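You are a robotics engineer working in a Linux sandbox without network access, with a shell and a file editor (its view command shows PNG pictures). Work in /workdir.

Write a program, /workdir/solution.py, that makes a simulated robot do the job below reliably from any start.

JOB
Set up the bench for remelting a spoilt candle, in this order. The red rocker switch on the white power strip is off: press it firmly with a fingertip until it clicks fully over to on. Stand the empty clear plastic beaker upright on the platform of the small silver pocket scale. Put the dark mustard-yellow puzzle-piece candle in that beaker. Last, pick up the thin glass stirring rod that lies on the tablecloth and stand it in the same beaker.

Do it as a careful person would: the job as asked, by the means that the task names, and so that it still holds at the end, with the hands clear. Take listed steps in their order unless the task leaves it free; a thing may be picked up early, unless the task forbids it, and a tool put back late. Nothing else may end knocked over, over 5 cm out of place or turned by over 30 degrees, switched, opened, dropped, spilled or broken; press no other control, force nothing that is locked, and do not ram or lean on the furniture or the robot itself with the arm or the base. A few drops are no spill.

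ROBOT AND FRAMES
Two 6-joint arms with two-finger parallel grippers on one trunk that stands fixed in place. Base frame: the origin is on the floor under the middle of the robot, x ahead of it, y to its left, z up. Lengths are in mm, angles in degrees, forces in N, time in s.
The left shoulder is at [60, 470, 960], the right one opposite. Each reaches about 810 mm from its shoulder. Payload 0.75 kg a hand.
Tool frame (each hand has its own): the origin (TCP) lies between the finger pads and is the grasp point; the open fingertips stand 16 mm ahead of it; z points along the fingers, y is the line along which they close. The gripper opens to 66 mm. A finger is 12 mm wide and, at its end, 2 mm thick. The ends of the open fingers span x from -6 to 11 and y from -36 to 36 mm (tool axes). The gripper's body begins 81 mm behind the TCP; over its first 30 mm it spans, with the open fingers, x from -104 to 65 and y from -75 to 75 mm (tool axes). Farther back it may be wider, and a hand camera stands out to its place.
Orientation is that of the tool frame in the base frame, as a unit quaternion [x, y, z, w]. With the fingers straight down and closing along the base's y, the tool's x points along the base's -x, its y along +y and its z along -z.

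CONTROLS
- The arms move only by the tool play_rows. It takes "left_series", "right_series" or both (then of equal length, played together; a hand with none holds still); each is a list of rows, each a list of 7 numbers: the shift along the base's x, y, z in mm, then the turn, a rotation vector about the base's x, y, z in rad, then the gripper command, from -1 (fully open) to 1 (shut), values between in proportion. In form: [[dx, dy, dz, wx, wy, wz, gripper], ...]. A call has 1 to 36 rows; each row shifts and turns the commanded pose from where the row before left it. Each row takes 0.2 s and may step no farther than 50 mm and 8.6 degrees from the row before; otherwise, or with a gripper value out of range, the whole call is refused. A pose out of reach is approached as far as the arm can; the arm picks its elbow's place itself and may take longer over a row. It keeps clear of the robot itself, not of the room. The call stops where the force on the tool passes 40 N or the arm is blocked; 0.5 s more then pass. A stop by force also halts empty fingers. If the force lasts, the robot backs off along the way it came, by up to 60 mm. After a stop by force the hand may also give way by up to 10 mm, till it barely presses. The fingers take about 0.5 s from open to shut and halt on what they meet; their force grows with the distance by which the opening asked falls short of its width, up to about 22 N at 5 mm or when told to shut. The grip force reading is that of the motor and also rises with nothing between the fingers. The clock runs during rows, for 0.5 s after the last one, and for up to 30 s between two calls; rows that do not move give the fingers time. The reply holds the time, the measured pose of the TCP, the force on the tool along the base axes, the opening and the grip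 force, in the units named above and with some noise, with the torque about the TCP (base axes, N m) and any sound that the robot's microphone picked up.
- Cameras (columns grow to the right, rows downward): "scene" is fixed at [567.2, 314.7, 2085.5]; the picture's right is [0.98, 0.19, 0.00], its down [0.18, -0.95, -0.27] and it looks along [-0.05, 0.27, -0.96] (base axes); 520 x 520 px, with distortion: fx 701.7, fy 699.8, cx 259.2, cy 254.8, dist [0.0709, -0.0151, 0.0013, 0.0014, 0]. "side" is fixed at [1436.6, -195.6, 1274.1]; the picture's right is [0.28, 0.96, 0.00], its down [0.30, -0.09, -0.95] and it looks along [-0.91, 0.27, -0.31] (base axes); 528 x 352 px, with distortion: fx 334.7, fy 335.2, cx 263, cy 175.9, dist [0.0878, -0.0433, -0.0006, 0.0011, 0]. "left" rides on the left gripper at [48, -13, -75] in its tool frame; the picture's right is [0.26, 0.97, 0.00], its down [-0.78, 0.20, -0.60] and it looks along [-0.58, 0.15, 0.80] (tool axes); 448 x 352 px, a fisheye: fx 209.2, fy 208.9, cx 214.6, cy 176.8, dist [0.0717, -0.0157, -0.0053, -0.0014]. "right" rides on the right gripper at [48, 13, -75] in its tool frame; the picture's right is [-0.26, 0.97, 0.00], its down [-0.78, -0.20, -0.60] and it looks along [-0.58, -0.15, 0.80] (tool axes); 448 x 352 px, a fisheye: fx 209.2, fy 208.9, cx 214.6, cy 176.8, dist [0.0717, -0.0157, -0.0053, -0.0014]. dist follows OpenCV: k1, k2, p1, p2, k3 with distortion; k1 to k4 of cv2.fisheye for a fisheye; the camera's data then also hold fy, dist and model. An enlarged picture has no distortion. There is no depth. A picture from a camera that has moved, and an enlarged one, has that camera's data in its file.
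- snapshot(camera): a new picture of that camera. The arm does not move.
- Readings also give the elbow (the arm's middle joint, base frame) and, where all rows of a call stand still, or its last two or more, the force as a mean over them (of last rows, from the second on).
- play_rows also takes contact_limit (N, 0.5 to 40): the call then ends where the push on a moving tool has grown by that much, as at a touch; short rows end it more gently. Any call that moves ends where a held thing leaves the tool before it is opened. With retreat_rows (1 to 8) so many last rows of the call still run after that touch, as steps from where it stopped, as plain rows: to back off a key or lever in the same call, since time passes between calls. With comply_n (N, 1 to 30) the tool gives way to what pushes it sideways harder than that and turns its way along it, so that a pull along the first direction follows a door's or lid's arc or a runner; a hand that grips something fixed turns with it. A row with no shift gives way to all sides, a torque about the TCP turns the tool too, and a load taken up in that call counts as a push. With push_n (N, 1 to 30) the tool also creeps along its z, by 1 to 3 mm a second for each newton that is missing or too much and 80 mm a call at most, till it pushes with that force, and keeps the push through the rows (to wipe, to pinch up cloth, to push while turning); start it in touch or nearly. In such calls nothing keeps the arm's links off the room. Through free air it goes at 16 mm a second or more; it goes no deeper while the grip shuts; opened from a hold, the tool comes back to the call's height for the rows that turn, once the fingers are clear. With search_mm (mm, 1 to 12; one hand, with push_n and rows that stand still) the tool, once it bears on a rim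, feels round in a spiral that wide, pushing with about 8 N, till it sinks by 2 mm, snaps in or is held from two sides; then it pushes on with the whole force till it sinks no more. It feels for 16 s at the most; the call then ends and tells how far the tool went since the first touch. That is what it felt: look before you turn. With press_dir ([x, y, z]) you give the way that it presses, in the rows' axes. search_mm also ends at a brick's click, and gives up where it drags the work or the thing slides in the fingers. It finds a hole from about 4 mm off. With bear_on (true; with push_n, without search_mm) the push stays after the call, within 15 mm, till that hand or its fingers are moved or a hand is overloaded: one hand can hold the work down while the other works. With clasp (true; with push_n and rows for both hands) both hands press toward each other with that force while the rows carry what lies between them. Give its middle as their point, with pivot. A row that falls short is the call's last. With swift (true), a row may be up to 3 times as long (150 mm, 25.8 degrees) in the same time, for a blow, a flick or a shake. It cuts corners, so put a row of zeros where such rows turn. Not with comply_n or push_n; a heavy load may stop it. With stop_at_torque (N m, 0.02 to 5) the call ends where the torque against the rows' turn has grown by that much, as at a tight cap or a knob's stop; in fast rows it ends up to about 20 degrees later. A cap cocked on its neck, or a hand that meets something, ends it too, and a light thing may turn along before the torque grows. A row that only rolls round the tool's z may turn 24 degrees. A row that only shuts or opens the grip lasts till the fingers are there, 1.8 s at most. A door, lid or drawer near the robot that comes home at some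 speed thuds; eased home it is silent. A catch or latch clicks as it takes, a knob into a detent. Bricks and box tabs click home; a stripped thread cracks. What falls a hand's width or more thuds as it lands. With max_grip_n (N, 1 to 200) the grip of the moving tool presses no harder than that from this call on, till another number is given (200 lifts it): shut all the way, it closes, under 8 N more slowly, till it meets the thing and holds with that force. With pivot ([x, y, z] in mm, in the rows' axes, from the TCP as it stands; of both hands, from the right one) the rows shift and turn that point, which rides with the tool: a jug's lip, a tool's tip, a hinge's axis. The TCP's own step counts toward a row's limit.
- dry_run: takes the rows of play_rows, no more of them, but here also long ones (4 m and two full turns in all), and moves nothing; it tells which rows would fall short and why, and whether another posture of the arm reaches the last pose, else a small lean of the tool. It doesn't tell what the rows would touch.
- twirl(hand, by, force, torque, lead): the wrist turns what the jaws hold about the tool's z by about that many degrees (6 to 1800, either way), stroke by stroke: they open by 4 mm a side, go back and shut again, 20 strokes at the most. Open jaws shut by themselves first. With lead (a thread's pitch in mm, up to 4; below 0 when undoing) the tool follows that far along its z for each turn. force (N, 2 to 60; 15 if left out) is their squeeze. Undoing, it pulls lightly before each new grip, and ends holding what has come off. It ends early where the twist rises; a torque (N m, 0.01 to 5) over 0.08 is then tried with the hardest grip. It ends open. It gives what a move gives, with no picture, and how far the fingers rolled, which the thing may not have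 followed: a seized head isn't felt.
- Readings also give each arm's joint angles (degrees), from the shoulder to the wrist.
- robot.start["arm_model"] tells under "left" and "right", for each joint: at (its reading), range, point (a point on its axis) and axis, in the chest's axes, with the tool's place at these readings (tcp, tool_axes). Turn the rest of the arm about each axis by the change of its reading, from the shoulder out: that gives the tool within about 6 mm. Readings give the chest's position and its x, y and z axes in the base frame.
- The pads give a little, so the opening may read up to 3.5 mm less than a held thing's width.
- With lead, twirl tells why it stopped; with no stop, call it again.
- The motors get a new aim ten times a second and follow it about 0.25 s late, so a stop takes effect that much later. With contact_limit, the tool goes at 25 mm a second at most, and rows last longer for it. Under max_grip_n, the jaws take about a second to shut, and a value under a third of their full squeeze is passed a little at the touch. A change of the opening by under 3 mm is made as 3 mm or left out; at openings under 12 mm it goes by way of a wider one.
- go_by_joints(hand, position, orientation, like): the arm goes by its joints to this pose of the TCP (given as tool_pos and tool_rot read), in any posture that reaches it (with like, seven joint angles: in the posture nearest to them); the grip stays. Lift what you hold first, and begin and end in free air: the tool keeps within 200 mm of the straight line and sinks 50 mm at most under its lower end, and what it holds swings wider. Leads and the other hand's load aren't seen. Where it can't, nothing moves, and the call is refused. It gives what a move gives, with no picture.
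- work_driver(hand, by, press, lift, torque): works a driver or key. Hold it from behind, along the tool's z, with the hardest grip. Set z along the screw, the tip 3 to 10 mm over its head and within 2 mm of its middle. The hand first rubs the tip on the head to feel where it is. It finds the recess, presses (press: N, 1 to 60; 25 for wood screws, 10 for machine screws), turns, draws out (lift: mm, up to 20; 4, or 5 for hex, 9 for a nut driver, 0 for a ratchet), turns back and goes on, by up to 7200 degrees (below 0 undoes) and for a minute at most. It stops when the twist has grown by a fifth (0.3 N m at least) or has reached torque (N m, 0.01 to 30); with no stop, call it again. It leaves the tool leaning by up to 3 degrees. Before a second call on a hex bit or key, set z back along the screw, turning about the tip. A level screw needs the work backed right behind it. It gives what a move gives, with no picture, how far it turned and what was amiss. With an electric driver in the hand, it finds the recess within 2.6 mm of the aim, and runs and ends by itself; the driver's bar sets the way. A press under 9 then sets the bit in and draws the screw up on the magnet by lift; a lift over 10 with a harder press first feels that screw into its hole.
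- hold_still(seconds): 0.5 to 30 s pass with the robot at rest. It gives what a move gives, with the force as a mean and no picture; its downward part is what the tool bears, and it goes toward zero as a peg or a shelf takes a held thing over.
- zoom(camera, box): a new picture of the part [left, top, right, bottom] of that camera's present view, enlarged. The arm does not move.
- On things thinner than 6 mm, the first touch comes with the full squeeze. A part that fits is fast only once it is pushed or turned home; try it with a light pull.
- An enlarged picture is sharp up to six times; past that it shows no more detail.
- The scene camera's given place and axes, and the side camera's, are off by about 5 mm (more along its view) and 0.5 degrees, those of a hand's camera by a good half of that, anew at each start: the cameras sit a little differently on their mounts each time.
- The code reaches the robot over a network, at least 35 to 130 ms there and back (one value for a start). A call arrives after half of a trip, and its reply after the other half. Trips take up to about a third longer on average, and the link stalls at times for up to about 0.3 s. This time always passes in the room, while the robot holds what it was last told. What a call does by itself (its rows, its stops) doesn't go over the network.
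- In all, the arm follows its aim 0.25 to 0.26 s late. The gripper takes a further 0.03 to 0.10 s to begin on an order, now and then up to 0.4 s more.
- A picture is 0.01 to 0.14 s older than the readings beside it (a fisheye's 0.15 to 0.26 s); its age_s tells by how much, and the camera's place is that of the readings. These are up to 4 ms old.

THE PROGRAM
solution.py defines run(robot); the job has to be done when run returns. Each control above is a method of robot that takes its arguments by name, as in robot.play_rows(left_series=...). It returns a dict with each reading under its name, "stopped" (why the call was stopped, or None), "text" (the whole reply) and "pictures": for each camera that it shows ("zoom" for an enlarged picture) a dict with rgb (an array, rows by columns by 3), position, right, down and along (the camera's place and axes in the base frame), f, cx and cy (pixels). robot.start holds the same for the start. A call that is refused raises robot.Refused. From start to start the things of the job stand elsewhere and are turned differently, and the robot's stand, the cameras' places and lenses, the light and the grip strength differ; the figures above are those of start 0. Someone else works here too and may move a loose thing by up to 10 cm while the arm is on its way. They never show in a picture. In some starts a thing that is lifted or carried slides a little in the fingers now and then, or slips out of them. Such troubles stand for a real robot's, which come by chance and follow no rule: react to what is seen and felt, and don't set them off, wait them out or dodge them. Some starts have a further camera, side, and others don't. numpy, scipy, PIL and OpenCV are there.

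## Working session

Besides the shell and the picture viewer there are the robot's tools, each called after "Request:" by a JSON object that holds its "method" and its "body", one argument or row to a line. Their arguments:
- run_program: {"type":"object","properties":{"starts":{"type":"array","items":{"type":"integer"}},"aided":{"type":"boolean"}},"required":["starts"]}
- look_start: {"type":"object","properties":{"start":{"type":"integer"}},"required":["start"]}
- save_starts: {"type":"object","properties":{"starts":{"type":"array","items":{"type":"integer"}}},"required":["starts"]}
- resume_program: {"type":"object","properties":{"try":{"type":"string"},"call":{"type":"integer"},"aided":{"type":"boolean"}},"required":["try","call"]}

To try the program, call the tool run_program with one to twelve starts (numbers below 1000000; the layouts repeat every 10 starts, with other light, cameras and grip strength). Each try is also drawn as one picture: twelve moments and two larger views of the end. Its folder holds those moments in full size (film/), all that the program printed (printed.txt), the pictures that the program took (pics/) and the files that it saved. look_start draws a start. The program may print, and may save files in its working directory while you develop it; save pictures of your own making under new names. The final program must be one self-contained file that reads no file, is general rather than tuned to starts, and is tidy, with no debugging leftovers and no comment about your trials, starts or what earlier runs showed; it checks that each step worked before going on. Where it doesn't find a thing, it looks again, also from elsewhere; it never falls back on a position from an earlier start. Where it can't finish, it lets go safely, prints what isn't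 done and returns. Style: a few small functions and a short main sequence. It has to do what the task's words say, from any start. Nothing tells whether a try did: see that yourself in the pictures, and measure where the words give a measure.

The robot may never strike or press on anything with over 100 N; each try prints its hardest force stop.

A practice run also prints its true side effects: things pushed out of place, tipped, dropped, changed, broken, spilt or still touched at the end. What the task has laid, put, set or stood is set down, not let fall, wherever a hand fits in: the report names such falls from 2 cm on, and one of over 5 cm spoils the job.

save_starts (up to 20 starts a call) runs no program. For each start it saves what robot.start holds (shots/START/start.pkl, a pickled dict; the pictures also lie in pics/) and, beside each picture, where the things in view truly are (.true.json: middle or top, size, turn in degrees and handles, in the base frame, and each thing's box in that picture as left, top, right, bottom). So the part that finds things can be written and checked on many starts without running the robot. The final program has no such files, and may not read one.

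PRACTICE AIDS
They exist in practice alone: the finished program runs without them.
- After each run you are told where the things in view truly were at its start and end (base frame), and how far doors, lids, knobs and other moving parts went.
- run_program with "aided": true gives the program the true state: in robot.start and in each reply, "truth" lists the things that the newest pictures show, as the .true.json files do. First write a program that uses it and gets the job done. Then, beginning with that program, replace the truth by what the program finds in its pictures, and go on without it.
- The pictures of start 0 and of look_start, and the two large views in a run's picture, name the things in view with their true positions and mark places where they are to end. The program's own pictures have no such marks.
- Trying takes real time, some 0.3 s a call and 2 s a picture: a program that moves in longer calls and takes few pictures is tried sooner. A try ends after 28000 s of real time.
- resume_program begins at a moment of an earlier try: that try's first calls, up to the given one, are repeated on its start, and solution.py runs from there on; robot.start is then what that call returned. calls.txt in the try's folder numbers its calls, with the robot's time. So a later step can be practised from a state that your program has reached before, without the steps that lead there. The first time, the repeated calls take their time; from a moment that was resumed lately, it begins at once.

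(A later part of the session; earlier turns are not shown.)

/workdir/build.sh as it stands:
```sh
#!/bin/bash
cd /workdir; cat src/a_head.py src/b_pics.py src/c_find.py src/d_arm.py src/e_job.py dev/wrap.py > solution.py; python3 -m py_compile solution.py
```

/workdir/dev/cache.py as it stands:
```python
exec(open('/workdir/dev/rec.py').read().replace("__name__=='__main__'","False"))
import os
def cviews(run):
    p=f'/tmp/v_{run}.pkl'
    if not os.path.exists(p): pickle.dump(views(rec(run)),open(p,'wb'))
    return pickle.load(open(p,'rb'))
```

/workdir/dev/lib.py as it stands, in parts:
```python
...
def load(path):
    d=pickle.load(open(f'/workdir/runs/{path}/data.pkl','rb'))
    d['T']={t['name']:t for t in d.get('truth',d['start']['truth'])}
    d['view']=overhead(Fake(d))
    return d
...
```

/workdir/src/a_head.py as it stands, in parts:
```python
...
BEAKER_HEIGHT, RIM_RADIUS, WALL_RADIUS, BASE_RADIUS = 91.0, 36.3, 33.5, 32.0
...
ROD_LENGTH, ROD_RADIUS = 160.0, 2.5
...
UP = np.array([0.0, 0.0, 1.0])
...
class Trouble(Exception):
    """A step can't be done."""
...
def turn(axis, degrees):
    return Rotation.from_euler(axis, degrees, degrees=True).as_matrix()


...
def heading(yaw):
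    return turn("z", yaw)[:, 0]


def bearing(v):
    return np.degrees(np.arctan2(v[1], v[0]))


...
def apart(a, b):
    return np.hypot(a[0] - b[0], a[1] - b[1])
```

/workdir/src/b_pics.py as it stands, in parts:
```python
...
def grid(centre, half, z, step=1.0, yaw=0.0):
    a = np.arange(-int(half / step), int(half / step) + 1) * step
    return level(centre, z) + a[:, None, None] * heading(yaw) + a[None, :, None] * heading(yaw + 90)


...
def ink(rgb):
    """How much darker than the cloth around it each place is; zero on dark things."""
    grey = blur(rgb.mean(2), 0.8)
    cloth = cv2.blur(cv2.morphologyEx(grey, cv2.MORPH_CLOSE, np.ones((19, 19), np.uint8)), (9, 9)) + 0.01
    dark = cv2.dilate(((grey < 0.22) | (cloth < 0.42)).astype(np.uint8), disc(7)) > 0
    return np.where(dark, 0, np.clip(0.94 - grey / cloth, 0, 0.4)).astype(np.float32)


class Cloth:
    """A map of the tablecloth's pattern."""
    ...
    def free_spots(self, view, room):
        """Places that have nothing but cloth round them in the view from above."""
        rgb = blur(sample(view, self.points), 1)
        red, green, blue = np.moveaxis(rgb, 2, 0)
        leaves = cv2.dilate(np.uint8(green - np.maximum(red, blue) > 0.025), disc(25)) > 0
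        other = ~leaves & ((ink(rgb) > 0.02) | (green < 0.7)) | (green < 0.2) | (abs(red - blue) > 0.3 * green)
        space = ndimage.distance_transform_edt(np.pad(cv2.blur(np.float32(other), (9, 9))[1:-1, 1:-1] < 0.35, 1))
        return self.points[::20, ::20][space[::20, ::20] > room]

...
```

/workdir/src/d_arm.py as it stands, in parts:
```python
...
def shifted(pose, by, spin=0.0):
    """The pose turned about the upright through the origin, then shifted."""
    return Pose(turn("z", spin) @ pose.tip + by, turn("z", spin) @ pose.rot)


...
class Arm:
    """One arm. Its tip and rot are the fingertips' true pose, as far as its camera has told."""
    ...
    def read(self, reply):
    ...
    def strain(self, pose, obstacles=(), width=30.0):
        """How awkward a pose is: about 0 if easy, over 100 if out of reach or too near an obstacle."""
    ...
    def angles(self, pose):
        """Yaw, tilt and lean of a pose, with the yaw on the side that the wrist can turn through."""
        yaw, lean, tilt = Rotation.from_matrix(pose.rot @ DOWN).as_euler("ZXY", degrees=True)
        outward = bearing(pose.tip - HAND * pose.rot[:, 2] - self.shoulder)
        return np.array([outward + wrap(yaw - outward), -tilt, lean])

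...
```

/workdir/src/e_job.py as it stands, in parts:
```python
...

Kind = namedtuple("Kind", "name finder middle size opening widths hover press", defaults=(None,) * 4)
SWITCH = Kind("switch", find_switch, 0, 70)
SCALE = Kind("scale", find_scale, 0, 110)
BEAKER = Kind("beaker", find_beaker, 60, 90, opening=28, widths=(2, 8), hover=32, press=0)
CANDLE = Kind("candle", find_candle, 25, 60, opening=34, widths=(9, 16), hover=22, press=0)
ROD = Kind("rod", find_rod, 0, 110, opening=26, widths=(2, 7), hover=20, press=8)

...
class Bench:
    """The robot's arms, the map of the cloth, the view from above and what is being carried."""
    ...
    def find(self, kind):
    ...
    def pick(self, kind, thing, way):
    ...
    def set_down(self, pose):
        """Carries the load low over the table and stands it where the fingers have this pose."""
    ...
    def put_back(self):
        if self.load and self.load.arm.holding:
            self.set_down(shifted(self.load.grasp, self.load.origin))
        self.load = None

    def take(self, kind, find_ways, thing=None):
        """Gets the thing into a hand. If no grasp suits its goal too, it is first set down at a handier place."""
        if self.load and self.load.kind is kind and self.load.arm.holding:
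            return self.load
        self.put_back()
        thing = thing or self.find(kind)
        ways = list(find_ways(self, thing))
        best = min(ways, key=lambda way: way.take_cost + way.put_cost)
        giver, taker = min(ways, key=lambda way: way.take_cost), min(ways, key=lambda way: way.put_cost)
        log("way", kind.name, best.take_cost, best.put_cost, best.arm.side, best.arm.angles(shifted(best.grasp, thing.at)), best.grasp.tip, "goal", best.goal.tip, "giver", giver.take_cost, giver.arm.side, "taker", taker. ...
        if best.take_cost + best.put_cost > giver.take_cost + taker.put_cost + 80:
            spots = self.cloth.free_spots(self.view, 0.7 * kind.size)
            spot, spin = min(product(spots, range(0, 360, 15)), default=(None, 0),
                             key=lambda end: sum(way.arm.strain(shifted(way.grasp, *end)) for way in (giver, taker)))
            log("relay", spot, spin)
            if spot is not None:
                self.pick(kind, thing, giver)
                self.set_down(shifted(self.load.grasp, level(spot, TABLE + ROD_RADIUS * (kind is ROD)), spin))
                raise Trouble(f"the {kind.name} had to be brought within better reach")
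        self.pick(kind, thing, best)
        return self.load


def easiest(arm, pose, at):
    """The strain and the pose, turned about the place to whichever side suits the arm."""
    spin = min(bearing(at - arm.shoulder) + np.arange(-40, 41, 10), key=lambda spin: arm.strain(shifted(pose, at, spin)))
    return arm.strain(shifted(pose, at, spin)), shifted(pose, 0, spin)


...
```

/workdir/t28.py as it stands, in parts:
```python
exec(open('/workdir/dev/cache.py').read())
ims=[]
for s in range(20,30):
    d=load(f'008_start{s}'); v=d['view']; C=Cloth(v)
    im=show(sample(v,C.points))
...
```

View /workdir/pics/a.png

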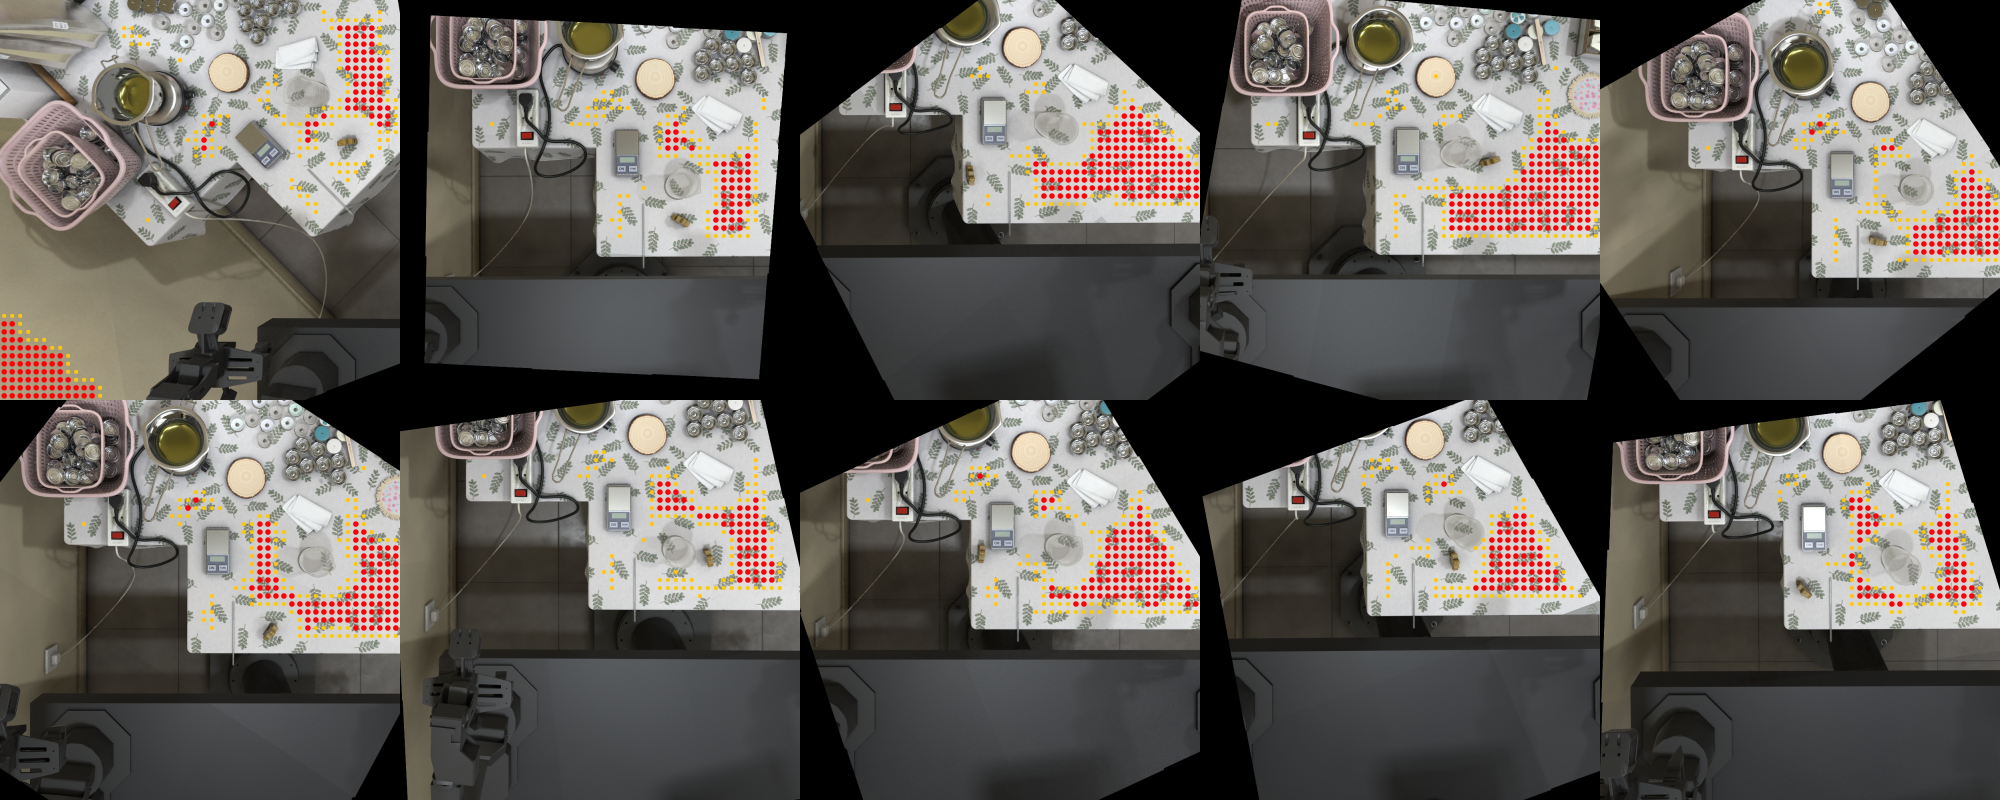

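```bash
cd /workdir && python3 - <<'EOF'
s=open('src/b_pics.py').read()
s=s.replace("other = ~leaves & ((ink(rgb) > 0.02) | (green < 0.7)) | (green < 0.2) | (abs(red - blue) > 0.3 * green)","other = ~leaves & ((ink(rgb) > 0.02) | (green < 0.7) | (abs(red - blue) > 0.13)) | (green < 0.2)")
open('src/b_pics.py','w').write(s)
s=open('src/e_job.py').read()
a=s.index('    def take(self'); b=s.index('def easiest')
s=s[:a]+'''    def hand_on(self, kind, thing, giver, taker):
        """Moves the thing to a free place and turns it, so that the taker's grasp becomes easy."""
        obstacles = [(self.find(SCALE).at + BEAKER_HEIGHT * UP, RIM_RADIUS)]
        spots = [spot for spot in self.cloth.free_spots(self.view, kind.room) if apart(spot, thing.at) < 280]

        def cost(end):
            return apart(end[0], thing.at) / 20 + sum(way.arm.strain(shifted(way.grasp, *end), obstacles)
                                                      for way in (giver, taker))

        end = min(product(spots, range(0, 360, 15)), key=cost, default=None)
        log("relay", end, end and cost(end))
        if end and cost(end) < 100:
            self.pick(kind, thing, giver)
            self.set_down(shifted(self.load.grasp, end[0] + (kind is ROD) * ROD_RADIUS * UP, end[1]))
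            raise Trouble(f"the {kind.name} had to be brought within better reach")

    def take(self, kind, find_ways, thing=None):
        """Gets the thing into a hand, by a grasp that also suits its goal."""
        if self.load and self.load.kind is kind and self.load.arm.holding:
            return self.load
        self.put_back()
        thing = thing or self.find(kind)
        ways = list(find_ways(self, thing))
        best = min(ways, key=lambda way: way.take_cost + way.put_cost)
        giver, taker = min(ways, key=lambda way: way.take_cost), min(ways, key=lambda way: way.put_cost)
        log("way", kind.name, best.take_cost, best.put_cost, best.arm.side, best.arm.angles(shifted(best.grasp, thing.at)), best.grasp.tip, "goal", best.goal.tip, "giver", giver.take_cost, giver.arm.side, "taker", taker.put_cost, taker.arm.side)
        if best.take_cost + best.put_cost > giver.take_cost + taker.put_cost + 80:
            self.hand_on(kind, thing, giver, taker)
        self.pick(kind, thing, best)
        return self.load


'''+s[b:]
s=s.replace('"name finder middle size opening widths hover press", defaults=(None,) * 4','"name finder middle size opening widths hover press room", defaults=(None,) * 5')
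s=s.replace("hover=32, press=0)","hover=32, press=0, room=52)").replace("hover=22, press=0)","hover=22, press=0, room=42)").replace("hover=20, press=8)","hover=20, press=8, room=85)")
open('src/e_job.py','w').write(s)
EOF
./build.sh; cat > t29.py <<'EOF'
exec(open('/workdir/dev/cache.py').read())
def log(*a): print('   ',*[round(float(x),1) if isinstance(x,(float,np.floating)) else x for x in a])
exec(open('src/d_arm.py').read()); exec(open('src/e_job.py').read())
class R: pass
rng=np.random.default_rng(1)
N=int(sys.argv[1])
for s in range(20,30):
    d=load(f'008_start{s}'); r=R(); r.start=d['start']
    b=Bench.__new__(Bench); b.arms=[Arm(r,'left'),Arm(r,'right')]; b.view=b.first_view=d['view']; b.cloth=Cloth(b.view); b.found={}; b.load=None
    b.pick=lambda *a: (_ for _ in ()).throw(Trouble('pick'))
    _l=log; log=lambda *a:None
    sc=b.find(SCALE); things={k:b.find(k) for k in (BEAKER,CANDLE,ROD)}; log=_l
    beaker_on_scale=lambda b: sc
    def candle_patch(b,bk):
        p=grid(bk.at,45,0); q=(p-bk.at)@turn('z',bearing(bk.at-b.arms[0].shoulder)); return p,(abs(q[...,0])<24)&(abs(q[...,1])<11)
    print(s)
    for k,w in ((BEAKER,beaker_ways),(CANDLE,candle_ways),(ROD,rod_ways)):
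        for n in range(N+1):
            th=things[k]
            if N:
                if n==0: continue
                th=th._replace(at=th.at+rng.uniform(40,100)*heading(rng.uniform(0,360)),yaw=th.yaw+rng.uniform(-30,30))
                if th.at[0]<250: continue
            t=time.time()
            try: b.take(k,w,th)
            except Trouble: pass
            if not N: print('       ',round(time.time()-t,1),'s')
EOF
python3 t29.py 0 | cut -c1-200
```

```text
20
    way beaker 10.4 10.1 left [-28.8  40.    7. ] [-11.  -32.2  75.7] goal [ 24.5 -23.5  75.7] giver 10.4 left taker 1.6 left
        0.1 s
    way candle 3.2 21.0 left [-82.  20.   4.] [ 0.2 -1.1 36. ] goal [ 5.8  1.7 64. ] giver 3.0 left taker 21.0 left
        0.3 s
    way rod 2.7 -11.4 left [ 44.5 -10.    0. ] [27.8 27.3  0.4] goal [ 25.9  -2.1 122.3] giver 2.6 left taker -12.4 left
        1.2 s
21
    way beaker 6.0 6.9 right [67.2 30.   7. ] [32.6 -8.9 74. ] goal [ 14.5 -30.5  74. ] giver 0.0 right taker 3.9 left
        0.1 s
    way candle 11.7 33.0 left [-118.   35.    8.] [-1.  -1.9 36. ] goal [ 4.2 -4.3 72. ] giver 0.1 right taker 30.9 left
        0.3 s
    way rod 4.7 -9.5 right [  0.5 -10.    0. ] [39.   0.3  0.4] goal [-16.    9.4 122.3] giver 3.6 right taker -12.1 left
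        1.0 s
22
    way beaker 7.9 7.6 right [60.7 35.   7. ] [ 31.7 -12.   74.8] goal [ 20.1 -27.3  74.8] giver 0.1 right taker 4.0 left
        0.1 s
    way candle 3.7 32.3 left [-176.   25.    0.] [-1.4 -0.1 36. ] goal [ 4.2 -4.2 68. ] giver 0.6 left taker 32.3 left
        0.3 s
    way rod 4.6 -9.4 right [  0.5 -10.    0. ] [39.   0.3  0.4] goal [-16.    9.4 122.3] giver 3.7 right taker -12.1 left
        1.0 s
23
    way beaker 5.7 5.8 right [30.8 30.  -7. ] [-13.3  31.   74. ] goal [-29.1  17.2  74. ] giver 0.2 right taker 5.1 left
        0.1 s
    way candle 1.4 39.1 right [-74.  35.   0.] [ 0.6 -2.  36. ] goal [ 4.1  4.4 76. ] giver 0.7 right taker 34.4 left
        0.3 s
    way rod 3.2 -9.4 right [  0.5 -10.    0. ] [39.   0.3  0.4] goal [  9.4 -16.  122.3] giver 3.2 right taker -12.1 left
        1.0 s
24
    way beaker 6.0 6.5 right [19.9 30.  -7. ] [-7.3 33.  74. ] goal [-32.   10.9  74. ] giver 0.0 right taker 2.8 left
        0.1 s
    way candle 0.6 36.1 left [-106.   20.    0.] [-0.3 -1.  36. ] goal [-2.1  2.2 71. ] giver 0.1 right taker 27.4 left
        0.3 s
    way rod 4.9 -9.5 right [  0. -10.   0.] [39.   0.   0.4] goal [-16.    9.4 122.3] giver 3.7 right taker -12.2 left
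        1.2 s
25
    way beaker 15.9 10.1 left [-69.5  40.    7. ] [-29.3 -17.2  75.7] goal [ -0.5 -34.   75.7] giver 1.8 right taker 0.6 left
        0.1 s
    way candle 0.3 15.0 left [-38.  15.   0.] [ 0.6 -0.5 36. ] goal [ 5.2 -3.1 60. ] giver 0.2 left taker 15.0 left
        0.3 s
    way rod 2.9 -11.2 left [ -0.5 -10.    0. ] [39.  -0.3  0.4] goal [ 13.4 -18.  122.3] giver 2.7 left taker -12.3 left
        1.1 s
26
    way beaker 0.9 0.9 left [-70.8  10.    7. ] [-31.1 -12.6  70.7] goal [-29.  -16.9  70.7] giver 0.8 left taker 0.9 left
        0.1 s
    way candle 54.7 21.0 left [ 14.  25. -16.] [ 1.4  0.3 36. ] goal [ 5.1 -3.2 64. ] giver 0.4 right taker 16.0 left
        0.3 s
    way rod 2.9 -10.7 left [  0.5 -10.    0. ] [39.   0.3  0.4] goal [ 13.4 -18.  122.3] giver 2.8 left taker -12.5 left
        1.2 s
27
    way beaker 5.6 5.4 left [-35.4  30.   -7. ] [23.  24.8 74. ] goal [21.4 26.1 74. ] giver 0.1 right taker 1.2 left
        0.1 s
    way candle 0.6 20.4 left [-4. 15.  0.] [ 0.8 -0.1 36. ] goal [ 4.5 -4.  60. ] giver 0.5 left taker 20.4 left
        0.3 s
    way rod 3.4 -11.9 left [ -0.5 -10.    0. ] [39.  -0.3  0.4] goal [ 10.5 -22.6 122.3] giver 3.1 left taker -13.0 left
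        1.2 s
28
    way beaker 7.6 7.7 left [-75.1  35.    7. ] [-31.1 -13.5  74.8] goal [-13.5 -31.1  74.8] giver 0.1 right taker 1.0 left
        0.1 s
    way candle 25.9 16.4 left [ 10.  20. -12.] [ 1.1  0.2 36. ] goal [ 4.4 -4.  60. ] giver 0.4 right taker 16.4 left
        0.3 s
    way rod 3.4 -11.3 left [  0. -10.   0.] [39.   0.   0.4] goal [ 10.5 -22.6 122.3] giver 3.1 left taker -12.5 left
        1.2 s
29
    way beaker 6.7 3.7 left [-81.7  25.    7. ] [-32.6  -8.5  73.2] goal [-19.4 -27.5  73.2] giver 0.9 right taker 1.1 left
        0.1 s
    way candle 1.1 18.6 left [42. 15.  0.] [ 0.6  0.5 36. ] goal [ 5.1 -3.1 60. ] giver 0.8 left taker 18.6 left
        0.3 s
    way rod 2.9 -11.2 left [  0. -10.   0.] [39.   0.   0.4] goal [ 13.4 -18.  122.3] giver 2.8 left taker -12.5 left
        1.3 s
```

Request:
{"method": "run_program", "body": {
  "starts": [30,31,32,33,34,35,36,37,38,39],
  "aided": true
}}

```text
start 30: the program did not end by itself; ended at 44 s after 46 calls; force stops 0; side effects: none; picture: runs/016_start30/film.png
truly, at the start (base frame, mm): power strip switch middle [464.0, 836.0, 790.0], turned to -12.0 degrees (shut -12.0, open 12.0); plastic beaker middle [734.0, 498.0, 805.0], turned -144.0 degrees; scale platform top [625.0, 653.0, 777.0], turned -45.0 degrees; puzzle piece candle middle [616.0, 418.0, 782.0], turned 100.0 degrees; glass stirring rod middle [491.0, 463.0, 762.0], turned -45.0 degrees; wax beaker top [734.0, 498.0, 764.0], turned -144.0 degrees
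truly, at the end (base frame, mm): power strip switch middle [464.0, 836.0, 790.0], turned to 12.0 degrees (shut -12.0, open 12.0); plastic beaker middle [734.0, 498.0, 805.0], turned -144.0 degrees; scale platform top [625.0, 653.0, 777.0], turned -45.0 degrees; puzzle piece candle middle [616.0, 418.0, 782.0], turned 100.0 degrees; glass stirring rod middle [491.0, 463.0, 762.0], turned -45.0 degrees; wax beaker top [734.0, 498.0, 764.0], turned -144.0 degrees
truly, parts that move: power strip switch turns from -12 (shut) to 12 (open) degrees: -12 at the start, -12 to 12 on the way, 12 at the end; scale power key slides from 0 (shut) to 2 (open) mm: -0 at the start, -0 to -0 on the way, -0 at the end; tare key slides from 0 (shut) to 2 (open) mm: -0 at the start, -0 to -0 on the way, -0 at the end

start 31: the simulator could not run this start; take another

start 32: the program ran to its end; ended at 288 s after 217 calls; force stops 0; side effects: none; picture: runs/016_start32/film.png
truly, at the start (base frame, mm): power strip switch middle [519.0, 263.0, 790.0], turned to -12.0 degrees (shut -12.0, open 12.0); plastic beaker middle [473.0, -116.0, 805.0], turned 112.0 degrees; scale platform top [504.0, 20.0, 777.0], turned -90.0 degrees; puzzle piece candle middle [352.0, 81.0, 782.0], turned 2.0 degrees; glass stirring rod middle [275.0, -20.0, 762.0], turned -90.0 degrees; wax beaker top [473.0, -116.0, 764.0], turned 112.0 degrees; tare key middle [440.0, 6.0, 775.0], slid to -0.0 (shut 0.0, open 2.0); scale power key middle [440.0, 34.0, 775.0], slid to -0.0 (shut 0.0, open 2.0); pocket scale middle [480.0, 20.0, 768.0], turned -90.0 degrees; paper tissue middle [573.0, -187.0, 762.0], its own corners [[595.0, -142.0, 760.0], [591.0, -141.0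, 761.0], [590.0, -141.0, 761.0], [594.0, -143.0, 762.0]], 29% lying open; paper tissue middle [574.0, -202.0, 765.0], its own corners [[588.0, -154.0, 762.0], [584.0, -153.0, 762.0], [584.0, -154.0, 763.0], [588.0, -155.0, 764.0]], 28% lying open; paper tissue middle [581.0, -213.0, 767.0], its own corners [[585.0, -164.0, 766.0], [581.0, -164.0, 766.0], [581.0, -164.0, 767.0], [585.0, -164.0, 767.0]], 29% lying open; hot plate cord middle [538.0, 207.0, 749.0]; power strip middle [563.0, 263.0, 774.0], turned -90.0 degrees; hot plate plug middle [600.0, 263.0, 790.0], turned -90.0 degrees; wood slice coaster middle [664.0, -51.0, 765.0], turned -50.0 degrees
truly, at the end (base frame, mm): power strip switch middle [519.0, 263.0, 790.0], turned to 12.0 degrees (shut -12.0, open 12.0); plastic beaker middle [506.0, 21.0, 822.0], turned 74.0 degrees; scale platform top [504.0, 20.0, 777.0], turned -90.0 degrees; puzzle piece candle middle [509.0, 20.0, 804.0], turned 134.0 degrees; glass stirring rod middle [503.0, 38.0, 848.0], turned 19.0 degrees; wax beaker top [506.0, 21.0, 781.0], turned 74.0 degrees
truly, parts that move: power strip switch turns from -12 (shut) to 12 (open) degrees: -12 at the start, -12 to 12 on the way, 12 at the end; tare key slides from 0 (shut) to 2 (open) mm: -0 at the start, -0 to -0 on the way, -0 at the end; scale power key slides from 0 (shut) to 2 (open) mm: -0 at the start, -0 to -0 on the way, -0 at the end; heat dial turns from 0 (shut) to 180 (open) degrees: 0 at the start, 0 to 0 on the way, 0 at the end
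the left camera doesn't make out the fingers and the cloth
the rod is no longer seen where it was
Done.

start 33: the program ran to its end; ended at 710 s after 472 calls; force stops 11, the hardest at 62 N; side effects: none; picture: runs/016_start33/film.png
truly, at the start (base frame, mm): power strip switch middle [519.0, 263.0, 790.0], turned to -12.0 degrees (shut -12.0, open 12.0); plastic beaker middle [474.0, -96.0, 805.0], turned -159.0 degrees; scale platform top [504.0, 20.0, 777.0], turned -90.0 degrees; puzzle piece candle middle [454.0, -178.0, 782.0], turned 109.0 degrees; glass stirring rod middle [275.0, -20.0, 762.0], turned -90.0 degrees; wax beaker top [474.0, -96.0, 764.0], turned -159.0 degrees; scale power key middle [440.0, 34.0, 775.0], slid to -0.0 (shut 0.0, open 2.0); tare key middle [440.0, 6.0, 775.0], slid to -0.0 (shut 0.0, open 2.0); pocket scale middle [480.0, 20.0, 768.0], turned -90.0 degrees; hot plate cord middle [538.0, 207.0, 749.0]; power strip middle [563.0, 263.0, 774.0], turned -90.0 degrees; hot plate plug middle [600.0, 263.0, 790.0], turned -90.0 degrees; empty tealight tin middle [663.0, 302.0, 847.0], turned -74.0 degrees; empty tealight tin middle [653.0, 322.0, 840.0], turned -91.0 degrees; empty tealight tin middle [675.0, 306.0, 868.0], turned -93.0 degrees; melting pot middle [682.0, 124.0, 864.0], turned -109.0 degrees
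truly, at the end (base frame, mm): power strip switch middle [519.0, 263.0, 790.0], turned to 12.0 degrees (shut -12.0, open 12.0); plastic beaker middle [481.0, 10.0, 822.0], turned 129.0 degrees; scale platform top [504.0, 20.0, 777.0], turned -90.0 degrees; puzzle piece candle middle [476.0, 10.0, 803.0], turned -171.0 degrees; glass stirring rod middle [498.0, 3.0, 849.0], turned 102.0 degrees; wax beaker top [481.0, 10.0, 781.0], turned 129.0 degrees
truly, parts that move: power strip switch turns from -12 (shut) to 12 (open) degrees: -12 at the start, -12 to 12 on the way, 12 at the end; scale power key slides from 0 (shut) to 2 (open) mm: -0 at the start, -0 to -0 on the way, -0 at the end; tare key slides from 0 (shut) to 2 (open) mm: -0 at the start, -0 to -0 on the way, -0 at the end; heat dial turns from 0 (shut) to 180 (open) degrees: 0 at the start, 0 to 0 on the way, 0 at the end
the rod is no longer seen where it was
the left arm was stopped (stopped in row 8 (left hand): the force on the tool passed its limit at 49 N (the readings are from after the stop); the commanded pose is now the measured one)
the left arm was stopped (stopped in row 8 (left hand): the force on the tool passed its limit at 62 N (the readings are from after the stop); the commanded pose is now the measured one)
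the left arm was stopped (stopped in row 8 (left hand): the force on the tool passed its limit at 48 N (the readings are from after the stop); the commanded pose is now the measured one)
the left arm was stopped (stopped in row 8 (left hand): the force on the tool passed its limit at 46 N (the readings are from after the stop); the commanded pose is now the measured one)
the left arm was stopped (stopped in row 7 (left hand): the force on the tool passed its limit at 44 N (the readings are from after the stop); the commanded pose is now the measured one)
the left arm was stopped (stopped in row 8 (left hand): the force on the tool passed its limit at 42 N (the readings are from after the stop); the commanded pose is now the measured one)
the left arm was stopped (stopped in row 8 (left hand): the force on the tool passed its limit at 42 N (the readings are from after the stop); the commanded pose is now the measured one)
the left arm was stopped (stopped in row 8 (left hand): the force on the tool passed its limit at 46 N (the readings are from after the stop); the commanded pose is now the measured one)
the left arm was stopped (stopped in row 8 (left hand): the force on the tool passed its limit at 51 N (the readings are from after the stop); the commanded pose is now the measured one)
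the left arm was stopped (stopped in row 8 (left hand): the force on the tool passed its limit at 53 N (the readings are from after the stop); the commanded pose is now the measured one)
the left arm was stopped (stopped in row 8 (left hand): the force on the tool passed its limit at 40 N (the readings are from after the stop); the commanded pose is now the measured one)
Not done: stand the beaker on the scale; put the candle in the beaker; stand the rod in the beaker

start 34: the program ran to its end; ended at 278 s after 188 calls; force stops 0; side effects: none; picture: runs/016_start34/film.png
truly, at the start (base frame, mm): power strip switch middle [519.0, 263.0, 790.0], turned to -12.0 degrees (shut -12.0, open 12.0); plastic beaker middle [450.0, -156.0, 805.0], turned -129.0 degrees; scale platform top [504.0, 20.0, 777.0], turned -90.0 degrees; puzzle piece candle middle [319.0, -70.0, 782.0], turned -105.0 degrees; glass stirring rod middle [275.0, -20.0, 762.0], turned -90.0 degrees; wax beaker top [450.0, -156.0, 764.0], turned -129.0 degrees; tare key middle [440.0, 6.0, 775.0], slid to -0.0 (shut 0.0, open 2.0); scale power key middle [440.0, 34.0, 775.0], slid to -0.0 (shut 0.0, open 2.0); pocket scale middle [480.0, 20.0, 768.0], turned -90.0 degrees; hot plate cord middle [538.0, 207.0, 749.0]; paper tissue middle [573.0, -187.0, 762.0], its own corners [[595.0, -142.0, 760.0], [591.0, -141.0, 761.0], [590.0, -141.0, 761.0], [594.0, -143.0, 762.0]], 29% lying open; paper tissue middle [574.0, -202.0, 765.0], its own corners [[588.0, -154.0, 762.0], [584.0, -153.0, 762.0], [584.0, -154.0, 763.0], [588.0, -155.0, 764.0]], 28% lying open; paper tissue middle [581.0, -213.0, 767.0], its own corners [[585.0, -164.0, 766.0], [581.0, -164.0, 766.0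], [581.0, -164.0, 767.0], [585.0, -164.0, 767.0]], 29% lying open; power strip middle [563.0, 263.0, 774.0], turned -90.0 degrees
truly, at the end (base frame, mm): power strip switch middle [519.0, 263.0, 790.0], turned to 12.0 degrees (shut -12.0, open 12.0); plastic beaker middle [508.0, 20.0, 822.0], turned -159.0 degrees; scale platform top [504.0, 20.0, 777.0], turned -90.0 degrees; puzzle piece candle middle [509.0, 22.0, 804.0], turned -45.0 degrees; glass stirring rod middle [499.0, 36.0, 849.0], turned -4.0 degrees; wax beaker top [508.0, 20.0, 781.0], turned -159.0 degrees
truly, parts that move: power strip switch turns from -12 (shut) to 12 (open) degrees: -12 at the start, -12 to 12 on the way, 12 at the end; tare key slides from 0 (shut) to 2 (open) mm: -0 at the start, -0 to -0 on the way, -0 at the end; scale power key slides from 0 (shut) to 2 (open) mm: -0 at the start, -0 to -0 on the way, -0 at the end; heat dial turns from 0 (shut) to 180 (open) degrees: 0 at the start, 0 to 0 on the way, 0 at the end
the rod is no longer seen where it was
Done.

start 35: the program ran to its end; ended at 274 s after 188 calls; force stops 0; side effects: none; picture: runs/016_start35/film.png
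truly, at the start (base frame, mm): power strip switch middle [569.0, 413.0, 790.0], turned to -12.0 degrees (shut -12.0, open 12.0); plastic beaker middle [509.0, -64.0, 805.0], turned -18.0 degrees; scale platform top [554.0, 170.0, 777.0], turned -90.0 degrees; puzzle piece candle middle [330.0, 39.0, 782.0], turned 142.0 degrees; glass stirring rod middle [325.0, 130.0, 762.0], turned -90.0 degrees; wax beaker top [509.0, -64.0, 764.0], turned -18.0 degrees; tare key middle [490.0, 156.0, 775.0], slid to -0.0 (shut 0.0, open 2.0); scale power key middle [490.0, 184.0, 775.0], slid to -0.0 (shut 0.0, open 2.0); pocket scale middle [530.0, 170.0, 768.0], turned -90.0 degrees; paper tissue middle [623.0, -37.0, 762.0], its own corners [[645.0, 8.0, 760.0], [641.0, 9.0, 761.0], [640.0, 9.0, 761.0], [644.0, 7.0, 762.0]], 29% lying open; paper tissue middle [624.0, -52.0, 765.0], its own corners [[638.0, -4.0, 762.0], [634.0, -3.0, 762.0], [634.0, -4.0, 763.0], [638.0, -5.0, 764.0]], 28% lying open; paper tissue middle [631.0, -63.0, 767.0], its own corners [[635.0, -14.0, 766.0], [631.0, -14.0, 766.0], [631.0, -14.0, 767.0], [635.0, -14.0, 767.0]], 29% lying open
truly, at the end (base frame, mm): power strip switch middle [570.0, 413.0, 790.0], turned to 12.0 degrees (shut -12.0, open 12.0); plastic beaker middle [556.0, 170.0, 822.0], turned -35.0 degrees; scale platform top [554.0, 170.0, 777.0], turned -90.0 degrees; puzzle piece candle middle [560.0, 170.0, 804.0], turned 149.0 degrees; glass stirring rod middle [575.0, 163.0, 849.0], turned -85.0 degrees; wax beaker top [556.0, 170.0, 781.0], turned -35.0 degrees
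truly, parts that move: power strip switch turns from -12 (shut) to 12 (open) degrees: -12 at the start, -12 to 12 on the way, 12 at the end; tare key slides from 0 (shut) to 2 (open) mm: -0 at the start, -0 to -0 on the way, -0 at the end; scale power key slides from 0 (shut) to 2 (open) mm: -0 at the start, -0 to -0 on the way, -0 at the end; heat dial turns from 0 (shut) to 180 (open) degrees: 0 at the start, 0 to 0 on the way, 0 at the end
the left arm fell short
the left arm fell short
Done.

start 36: the program ran to its end; ended at 241 s after 164 calls; force stops 0; side effects: none; picture: runs/016_start36/film.png
truly, at the start (base frame, mm): power strip switch middle [569.0, 413.0, 790.0], turned to -12.0 degrees (shut -12.0, open 12.0); plastic beaker middle [429.0, 30.0, 805.0], turned -148.0 degrees; scale platform top [554.0, 170.0, 777.0], turned -90.0 degrees; puzzle piece candle middle [407.0, -51.0, 782.0], turned -165.0 degrees; glass stirring rod middle [325.0, 130.0, 762.0], turned -90.0 degrees; wax beaker top [429.0, 30.0, 764.0], turned -148.0 degrees; scale power key middle [490.0, 184.0, 775.0], slid to -0.0 (shut 0.0, open 2.0); tare key middle [490.0, 156.0, 775.0], slid to -0.0 (shut 0.0, open 2.0); power strip middle [613.0, 413.0, 774.0], turned -90.0 degrees; hot plate cord middle [588.0, 357.0, 749.0]; hot plate plug middle [650.0, 413.0, 790.0], turned -90.0 degrees; pocket scale middle [530.0, 170.0, 768.0], turned -90.0 degrees; empty tealight tin middle [713.0, 452.0, 847.0], turned -74.0 degrees; empty tealight tin middle [703.0, 472.0, 840.0], turned -91.0 degrees; empty tealight tin middle [725.0, 456.0, 868.0], turned -93.0 degrees; empty tealight tin middle [700.0, 496.0, 855.0], turned -90.0 degrees
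truly, at the end (base frame, mm): power strip switch middle [569.0, 413.0, 790.0], turned to 12.0 degrees (shut -12.0, open 12.0); plastic beaker middle [559.0, 172.0, 822.0], turned -137.0 degrees; scale platform top [554.0, 170.0, 777.0], turned -90.0 degrees; puzzle piece candle middle [557.0, 168.0, 804.0], turned 147.0 degrees; glass stirring rod middle [568.0, 157.0, 848.0], turned -161.0 degrees; wax beaker top [559.0, 172.0, 781.0], turned -137.0 degrees
truly, parts that move: power strip switch turns from -12 (shut) to 12 (open) degrees: -12 at the start, -12 to 12 on the way, 12 at the end; scale power key slides from 0 (shut) to 2 (open) mm: -0 at the start, -0 to -0 on the way, -0 at the end; tare key slides from 0 (shut) to 2 (open) mm: -0 at the start, -0 to -0 on the way, -0 at the end; heat dial turns from 0 (shut) to 180 (open) degrees: 0 at the start, 0 to 0 on the way, 0 at the end
Done.

start 37: the program ran to its end; ended at 213 s after 159 calls; force stops 0; side effects: none; picture: runs/016_start37/film.png
truly, at the start (base frame, mm): power strip switch middle [519.0, 313.0, 790.0], turned to -12.0 degrees (shut -12.0, open 12.0); plastic beaker middle [430.0, -68.0, 805.0], turned 41.0 degrees; scale platform top [504.0, 70.0, 777.0], turned -90.0 degrees; puzzle piece candle middle [413.0, 121.0, 782.0], turned 175.0 degrees; glass stirring rod middle [275.0, 30.0, 762.0], turned -90.0 degrees; wax beaker top [430.0, -68.0, 764.0], turned 41.0 degrees; scale power key middle [440.0, 84.0, 775.0], slid to -0.0 (shut 0.0, open 2.0); tare key middle [440.0, 56.0, 775.0], slid to -0.0 (shut 0.0, open 2.0); pocket scale middle [480.0, 70.0, 768.0], turned -90.0 degrees; hot plate cord middle [538.0, 257.0, 749.0]; power strip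 middle [563.0, 313.0, 774.0], turned -90.0 degrees; hot plate plug middle [600.0, 313.0, 790.0], turned -90.0 degrees; empty tealight tin middle [663.0, 352.0, 847.0], turned -74.0 degrees; empty tealight tin middle [653.0, 372.0, 840.0], turned -91.0 degrees; empty tealight tin middle [675.0, 356.0, 868.0], turned -93.0 degrees; empty tealight tin middle [650.0, 396.0, 855.0], turned -90.0 degrees
truly, at the end (base frame, mm): power strip switch middle [519.0, 312.0, 790.0], turned to 12.0 degrees (shut -12.0, open 12.0); plastic beaker middle [503.0, 71.0, 822.0], turned 34.0 degrees; scale platform top [504.0, 70.0, 777.0], turned -90.0 degrees; puzzle piece candle middle [494.0, 64.0, 803.0], turned 143.0 degrees; glass stirring rod middle [522.0, 73.0, 849.0], turned -78.0 degrees; wax beaker top [503.0, 71.0, 781.0], turned 34.0 degrees
truly, parts that move: power strip switch turns from -12 (shut) to 12 (open) degrees: -12 at the start, -12 to 12 on the way, 12 at the end; scale power key slides from 0 (shut) to 2 (open) mm: -0 at the start, -0 to -0 on the way, -0 at the end; tare key slides from 0 (shut) to 2 (open) mm: -0 at the start, -0 to -0 on the way, -0 at the end; heat dial turns from 0 (shut) to 180 (open) degrees: 0 at the start, 0 to 0 on the way, 0 at the end
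Done.

start 38: the simulator could not run this start; take another

start 39: the simulator could not run this start; take another
```

```bash
cd /workdir && ls runs/016_start3*/ | head -60; cat runs/016_start30/printed.txt | tail -5; tail -12 runs/016_start30/log.txt | cut -c1-220; tail -3 runs/016_start30/calls.txt; free -m; df -h /workdir /tmp | cat; du -sh runs
```

```text
runs/016_start30/:
calls.txt
film
film.png
log.txt
pics
printed.txt
solution.py

runs/016_start31/:
log.txt
pics
printed.txt
solution.py

runs/016_start32/:
calls.txt
film
film.png
log.txt
pics
printed.txt
rec.pkl
solution.py

runs/016_start33/:
calls.txt
film
film.png
log.txt
pics
printed.txt
rec.pkl
solution.py

runs/016_start34/:
calls.txt
film
film.png
log.txt
pics
printed.txt
rec.pkl
solution.py

runs/016_start35/:
calls.txt
film
film.png
log.txt
pics
printed.txt
rec.pkl
solution.py

runs/016_start36/:
calls.txt
film
film.png
log.txt
  look #29 sure=True jump [ 0.3 -0.4 -0.1] [ 0.1  0.  -0. ] tip [473.7 831.  811.4] q [-41.8, 37.8, 0.0, 80.2, 0.6, 46.4, 9.0]
sight switch Thing(at=array([463.7, 832.5, 793. ]), yaw=225.0, score=0.6264592904430579) was [463.5 832.8 793. ] 47.73 located True
  #31 t=23 l n=1 tip [473.7 831.5 810.2] lag [-2.7 -3.1 -1.6] ang [47.4 14.9 -0.3] F [-3.3 -3.2  4.5] w 0.0 
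  #32 t=24 l n=1 tip [474.3 831.8 809.1] lag [-1.6 -2.1 -0.4] ang [47.4 15.2 -0.4] F [2.  1.2 4.9] w 0.0 
  #33 t=25 l n=1 tip [472.7 830.7 806.4] lag [-1.9 -2.2 -3.1] ang [47.3 15.  -0.3] F [5.5 3.9 3.6] w 0.0 
  #34 t=26 l n=2 tip [472.9 831.3 798.7] lag [-1.9 -1.6  1.2] ang [47.2 15.4 -0.4] F [4.4 3.1 6.1] w 0.0 
  #35 t=27 l n=1 tip [473.3 831.7 795.6] lag [-1.5 -1.1  3.1] ang [47.3 15.5 -0.4] F [3.1 1.8 8.3] w 0.0 
  #36 t=28 l n=1 tip [474.4 831.3 791.9] lag [-0.5 -1.5  4.4] ang [47.1 15.7 -0.4] F [2.2 0.5 9.1] w 0.0  heard: click
  #37 t=29 l n=1 tip [474.6 831.5 791.6] lag [-0.4 -1.3  8.1] ang [47.3 15.7 -0.5] F [-4.2 -4.1 13.9] w 0.0 
  #38 t=30 l n=5 tip [479.4 836.4 814. ] lag [ -6.   -5.5 -25.1] ang [47.1 18.1 -0.7] F [ 8.2  7.2 -6.8] w 0.0 
  #39 t=32 l n=2 tip [483.6 840.2 834.4] lag [ -5.2  -4.3 -25.2] ang [47.  20.3 -1.2] F [ 9.8  6.5 -5.9] w 0.0 
  #40 t=36 l n=19 tip [ 235.   466.1 1092.2] lag [-0.1  2.4 -2.7] ang [1.5 0.9 0.7] F [ 3.5  1.5 -7.3] w 0.0 
44 43.2 s zoom
45 43.5 s zoom
46 43.7 s zoom
               total        used        free      shared  buff/cache   available
Mem:            3984         326        3285          13         597        3657
Swap:              0           0           0
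Filesystem      Size  Used Avail Use% Mounted on
/dev/vda        252G  4.6G   77G   6% /
/dev/vda        252G  4.6G   77G   6% /
2.1G	runs
```

```bash
cd /workdir && grep -v "^  " runs/016_start33/log.txt | cut -c1-200 | grep -v "on scale\|find scale" | head -60
```

```text
STEP switch on the power strip
find switch Thing(at=array([511.3, 271.8, 793. ]), yaw=0.0, score=0.6827044632824543)
fingers left [ 5.6  2.1 26.4] 21.27
fingers left [ 1.8  0.1 19.1] 0.81
fingers left [ 2.8  0.3 19. ] 0.8
fingers left [ 1.9  0.1 19. ] 1.06
sight switch Thing(at=array([510.9, 272.9, 793. ]), yaw=3.012787342071533, score=0.6875165265190141) was [511.3 271.8 793. ] 0.0 located True
STEP stand the beaker on the scale
find beaker Thing(at=array([465.8, -89.2, 760. ]), yaw=0, score=0.3995723291661273)
way beaker 5.74 8.1 right [53.2 30.   7. ] [ 29.5 -16.5  74. ] goal [ 15.  -30.3  74. ] giver 0.18 right taker 2.75 left
fingers right [ 1.6 -1.2 17.8] 0.07
fingers right [ 1.  -1.  17.5] 0.27
sight beaker Thing(at=array([465.8, -88.2, 760. ]), yaw=0, score=0.3636685482007049) was [465.8 -89.2 760. ] 0 located True
sight beaker None was [465.8 -88.2 760. ] 0 located True
patch 0 False
patch 0 False
STEP put the candle in the beaker
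find candle Thing(at=array([ 447.2, -174.6,  760. ]), yaw=110, score=0.9506818)
way candle 1.43 42.7 right [-70.  35.   0.] [ 0.7 -2.  36. ] goal [ 4.   4.5 76. ] giver 0.71 right taker 27.85 left
sight candle Thing(at=array([ 447.2, -176. ,  760. ]), yaw=106, score=0.86212826) was [ 447.2 -174.6  760. ] 110 located True
sight beaker Thing(at=array([498.8,  27.8, 777. ]), yaw=0, score=0.38251513744243515) was [500.8  27.8 777. ] 0 located True
patch 769 [-2.4 -0.1 22. ]
patch 769 [-2.4 -0.1 22. ]
STEP stand the rod in the beaker
find rod Thing(at=array([265.8, -12.2, 762.5]), yaw=0.0, score=0.9096161127090454)
way rod 4.18 -13.68 right [  0. -10.   0.] [39.   0.   0.4] goal [ 22.6  12.5 122.3] giver 3.93 right taker -14.04 right
sight rod None was [265.8 -12.2 762.5] 0.0 located False
TROUBLE the rod is no longer seen where it was
patch 774 [-2.4 -0.2 22. ]
patch 774 [-2.4 -0.2 22. ]
standing 0.09
STEP stand the rod in the beaker
find rod Thing(at=array([332.8, -64.1, 762.5]), yaw=0.5, score=0.9246008992195129)
way rod 6.65 -10.93 right [180.5  10.    0. ] [39.   0.3  0.4] goal [ 22.5 -15.4 122.3] giver 6.65 right taker -14.04 right
sight rod Thing(at=array([327.8, -64.1, 762.5]), yaw=0.0, score=0.8458382487297058) was [332.8 -64.1 762.5] 0.5 located True
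TROUBLE the left arm was stopped (stopped in row 8 (left hand): the force on the tool passed its limit at 49 N (the readings are from after the stop); the commanded pose is now the measured one)
STEP stand the beaker on the scale
TROUBLE the left arm was stopped (stopped in row 8 (left hand): the force on the tool passed its limit at 62 N (the readings are from after the stop); the commanded pose is now the measured one)
TROUBLE the left arm was stopped (stopped in row 8 (left hand): the force on the tool passed its limit at 48 N (the readings are from after the stop); the commanded pose is now the measured one)
STEP stand the beaker on the scale
TROUBLE the left arm was stopped (stopped in row 8 (left hand): the force on the tool passed its limit at 46 N (the readings are from after the stop); the commanded pose is now the measured one)
TROUBLE the left arm was stopped (stopped in row 7 (left hand): the force on the tool passed its limit at 44 N (the readings are from after the stop); the commanded pose is now the measured one)
STEP stand the beaker on the scale
TROUBLE the left arm was stopped (stopped in row 8 (left hand): the force on the tool passed its limit at 42 N (the readings are from after the stop); the commanded pose is now the measured one)
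TROUBLE the left arm was stopped (stopped in row 8 (left hand): the force on the tool passed its limit at 42 N (the readings are from after the stop); the commanded pose is now the measured one)
STEP stand the beaker on the scale
TROUBLE the left arm was stopped (stopped in row 8 (left hand): the force on the tool passed its limit at 46 N (the readings are from after the stop); the commanded pose is now the measured one)
TROUBLE the left arm was stopped (stopped in row 8 (left hand): the force on the tool passed its limit at 51 N (the readings are from after the stop); the commanded pose is now the measured one)
STEP stand the beaker on the scale
TROUBLE the left arm was stopped (stopped in row 8 (left hand): the force on the tool passed its limit at 53 N (the readings are from after the stop); the commanded pose is now the measured one)
TROUBLE the left arm was stopped (stopped in row 8 (left hand): the force on the tool passed its limit at 40 N (the readings are from after the stop); the commanded pose is now the measured one)
```

```bash
cd /workdir && (dmesg 2>/dev/null | grep -i -E "oom|killed" | tail -8); for s in 31 38 39; do echo == $s; tail -2 runs/016_start$s/log.txt | cut -c1-150; cat runs/016_start$s/printed.txt | tail -3; done; ls -la --time-style=full-iso runs/016_start3*/log.txt runs/016_start3*/solution.py | awk '{print $7,$9}'; ls -la runs/016_start3*/rec.pkl
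```

```text
== 31
  look #89 sure=False jump [0. 0. 0.] [0. 0. 0.] tip [473.2  20.5 869.7] q [45.7, 44.0, 0.0, 60.7, 18.9, 45.7, -38.6]
  #90 t=88 r n=2 tip [475.2  23.  856.2] lag [-3.2 -0.5  4.2] ang [77.7 30.9 -7.1] F [3.7 3.6 5.8] w 4.1 
== 38
  #77 t=79 r n=7 tip [ 246.5 -157.2  952.2] lag [-1.9 -2.6  7.2] ang [83.7  0.1  1.7] F [ -6.1 -10.4  -2.6] w 66.0 
fingers right [ 7.8 -1.8 21.3] 22.69
the beaker is no longer seen where it was
== 39
  #73 t=70 l n=2 tip [481.4  -6.9 869.1] lag [ -3.6   3.9 -29.4] ang [-31.6  28.3  -8.3] F [ 7.3 -8.6 -7.1] w 4.1 
  #74 t=73 l n=13 tip [571.4 200.  887.9] lag [ -3.5   0.7 -17.9] ang [-20.9  24.7  -8. ] F [ 18.1 -10.2  -1.3] w 4.1 
07:08:08.251736996 runs/016_start30/log.txt
07:06:55.148750363 runs/016_start30/solution.py
07:10:34.259741510 runs/016_start31/log.txt
07:06:35.911837836 runs/016_start31/solution.py
07:28:23.599774573 runs/016_start32/log.txt
07:06:11.350537201 runs/016_start32/solution.py
07:40:32.979797125 runs/016_start33/log.txt
07:06:12.030243924 runs/016_start33/solution.py
07:27:36.767773125 runs/016_start34/log.txt
07:06:09.323400403 runs/016_start34/solution.py
07:28:28.795774734 runs/016_start35/log.txt
07:06:38.953281768 runs/016_start35/solution.py
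07:26:51.991771741 runs/016_start36/log.txt
07:06:34.097419310 runs/016_start36/solution.py
07:26:17.659770679 runs/016_start37/log.txt
07:06:12.214623440 runs/016_start37/solution.py
07:10:23.711741184 runs/016_start38/log.txt
07:06:36.856075008 runs/016_start38/solution.py
07:10:24.175741198 runs/016_start39/log.txt
07:06:56.523734276 runs/016_start39/solution.py
-rw-r--r-- 1 agent agent  82936671 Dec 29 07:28 runs/016_start32/rec.pkl
-rw-r--r-- 1 agent agent 224701073 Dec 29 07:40 runs/016_start33/rec.pkl
-rw-r--r-- 1 agent agent  70426517 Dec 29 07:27 runs/016_start34/rec.pkl
-rw-r--r-- 1 agent agent  75742377 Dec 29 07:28 runs/016_start35/rec.pkl
-rw-r--r-- 1 agent agent  57464063 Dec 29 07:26 runs/016_start36/rec.pkl
-rw-r--r-- 1 agent agent  58493276 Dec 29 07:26 runs/016_start37/rec.pkl
```

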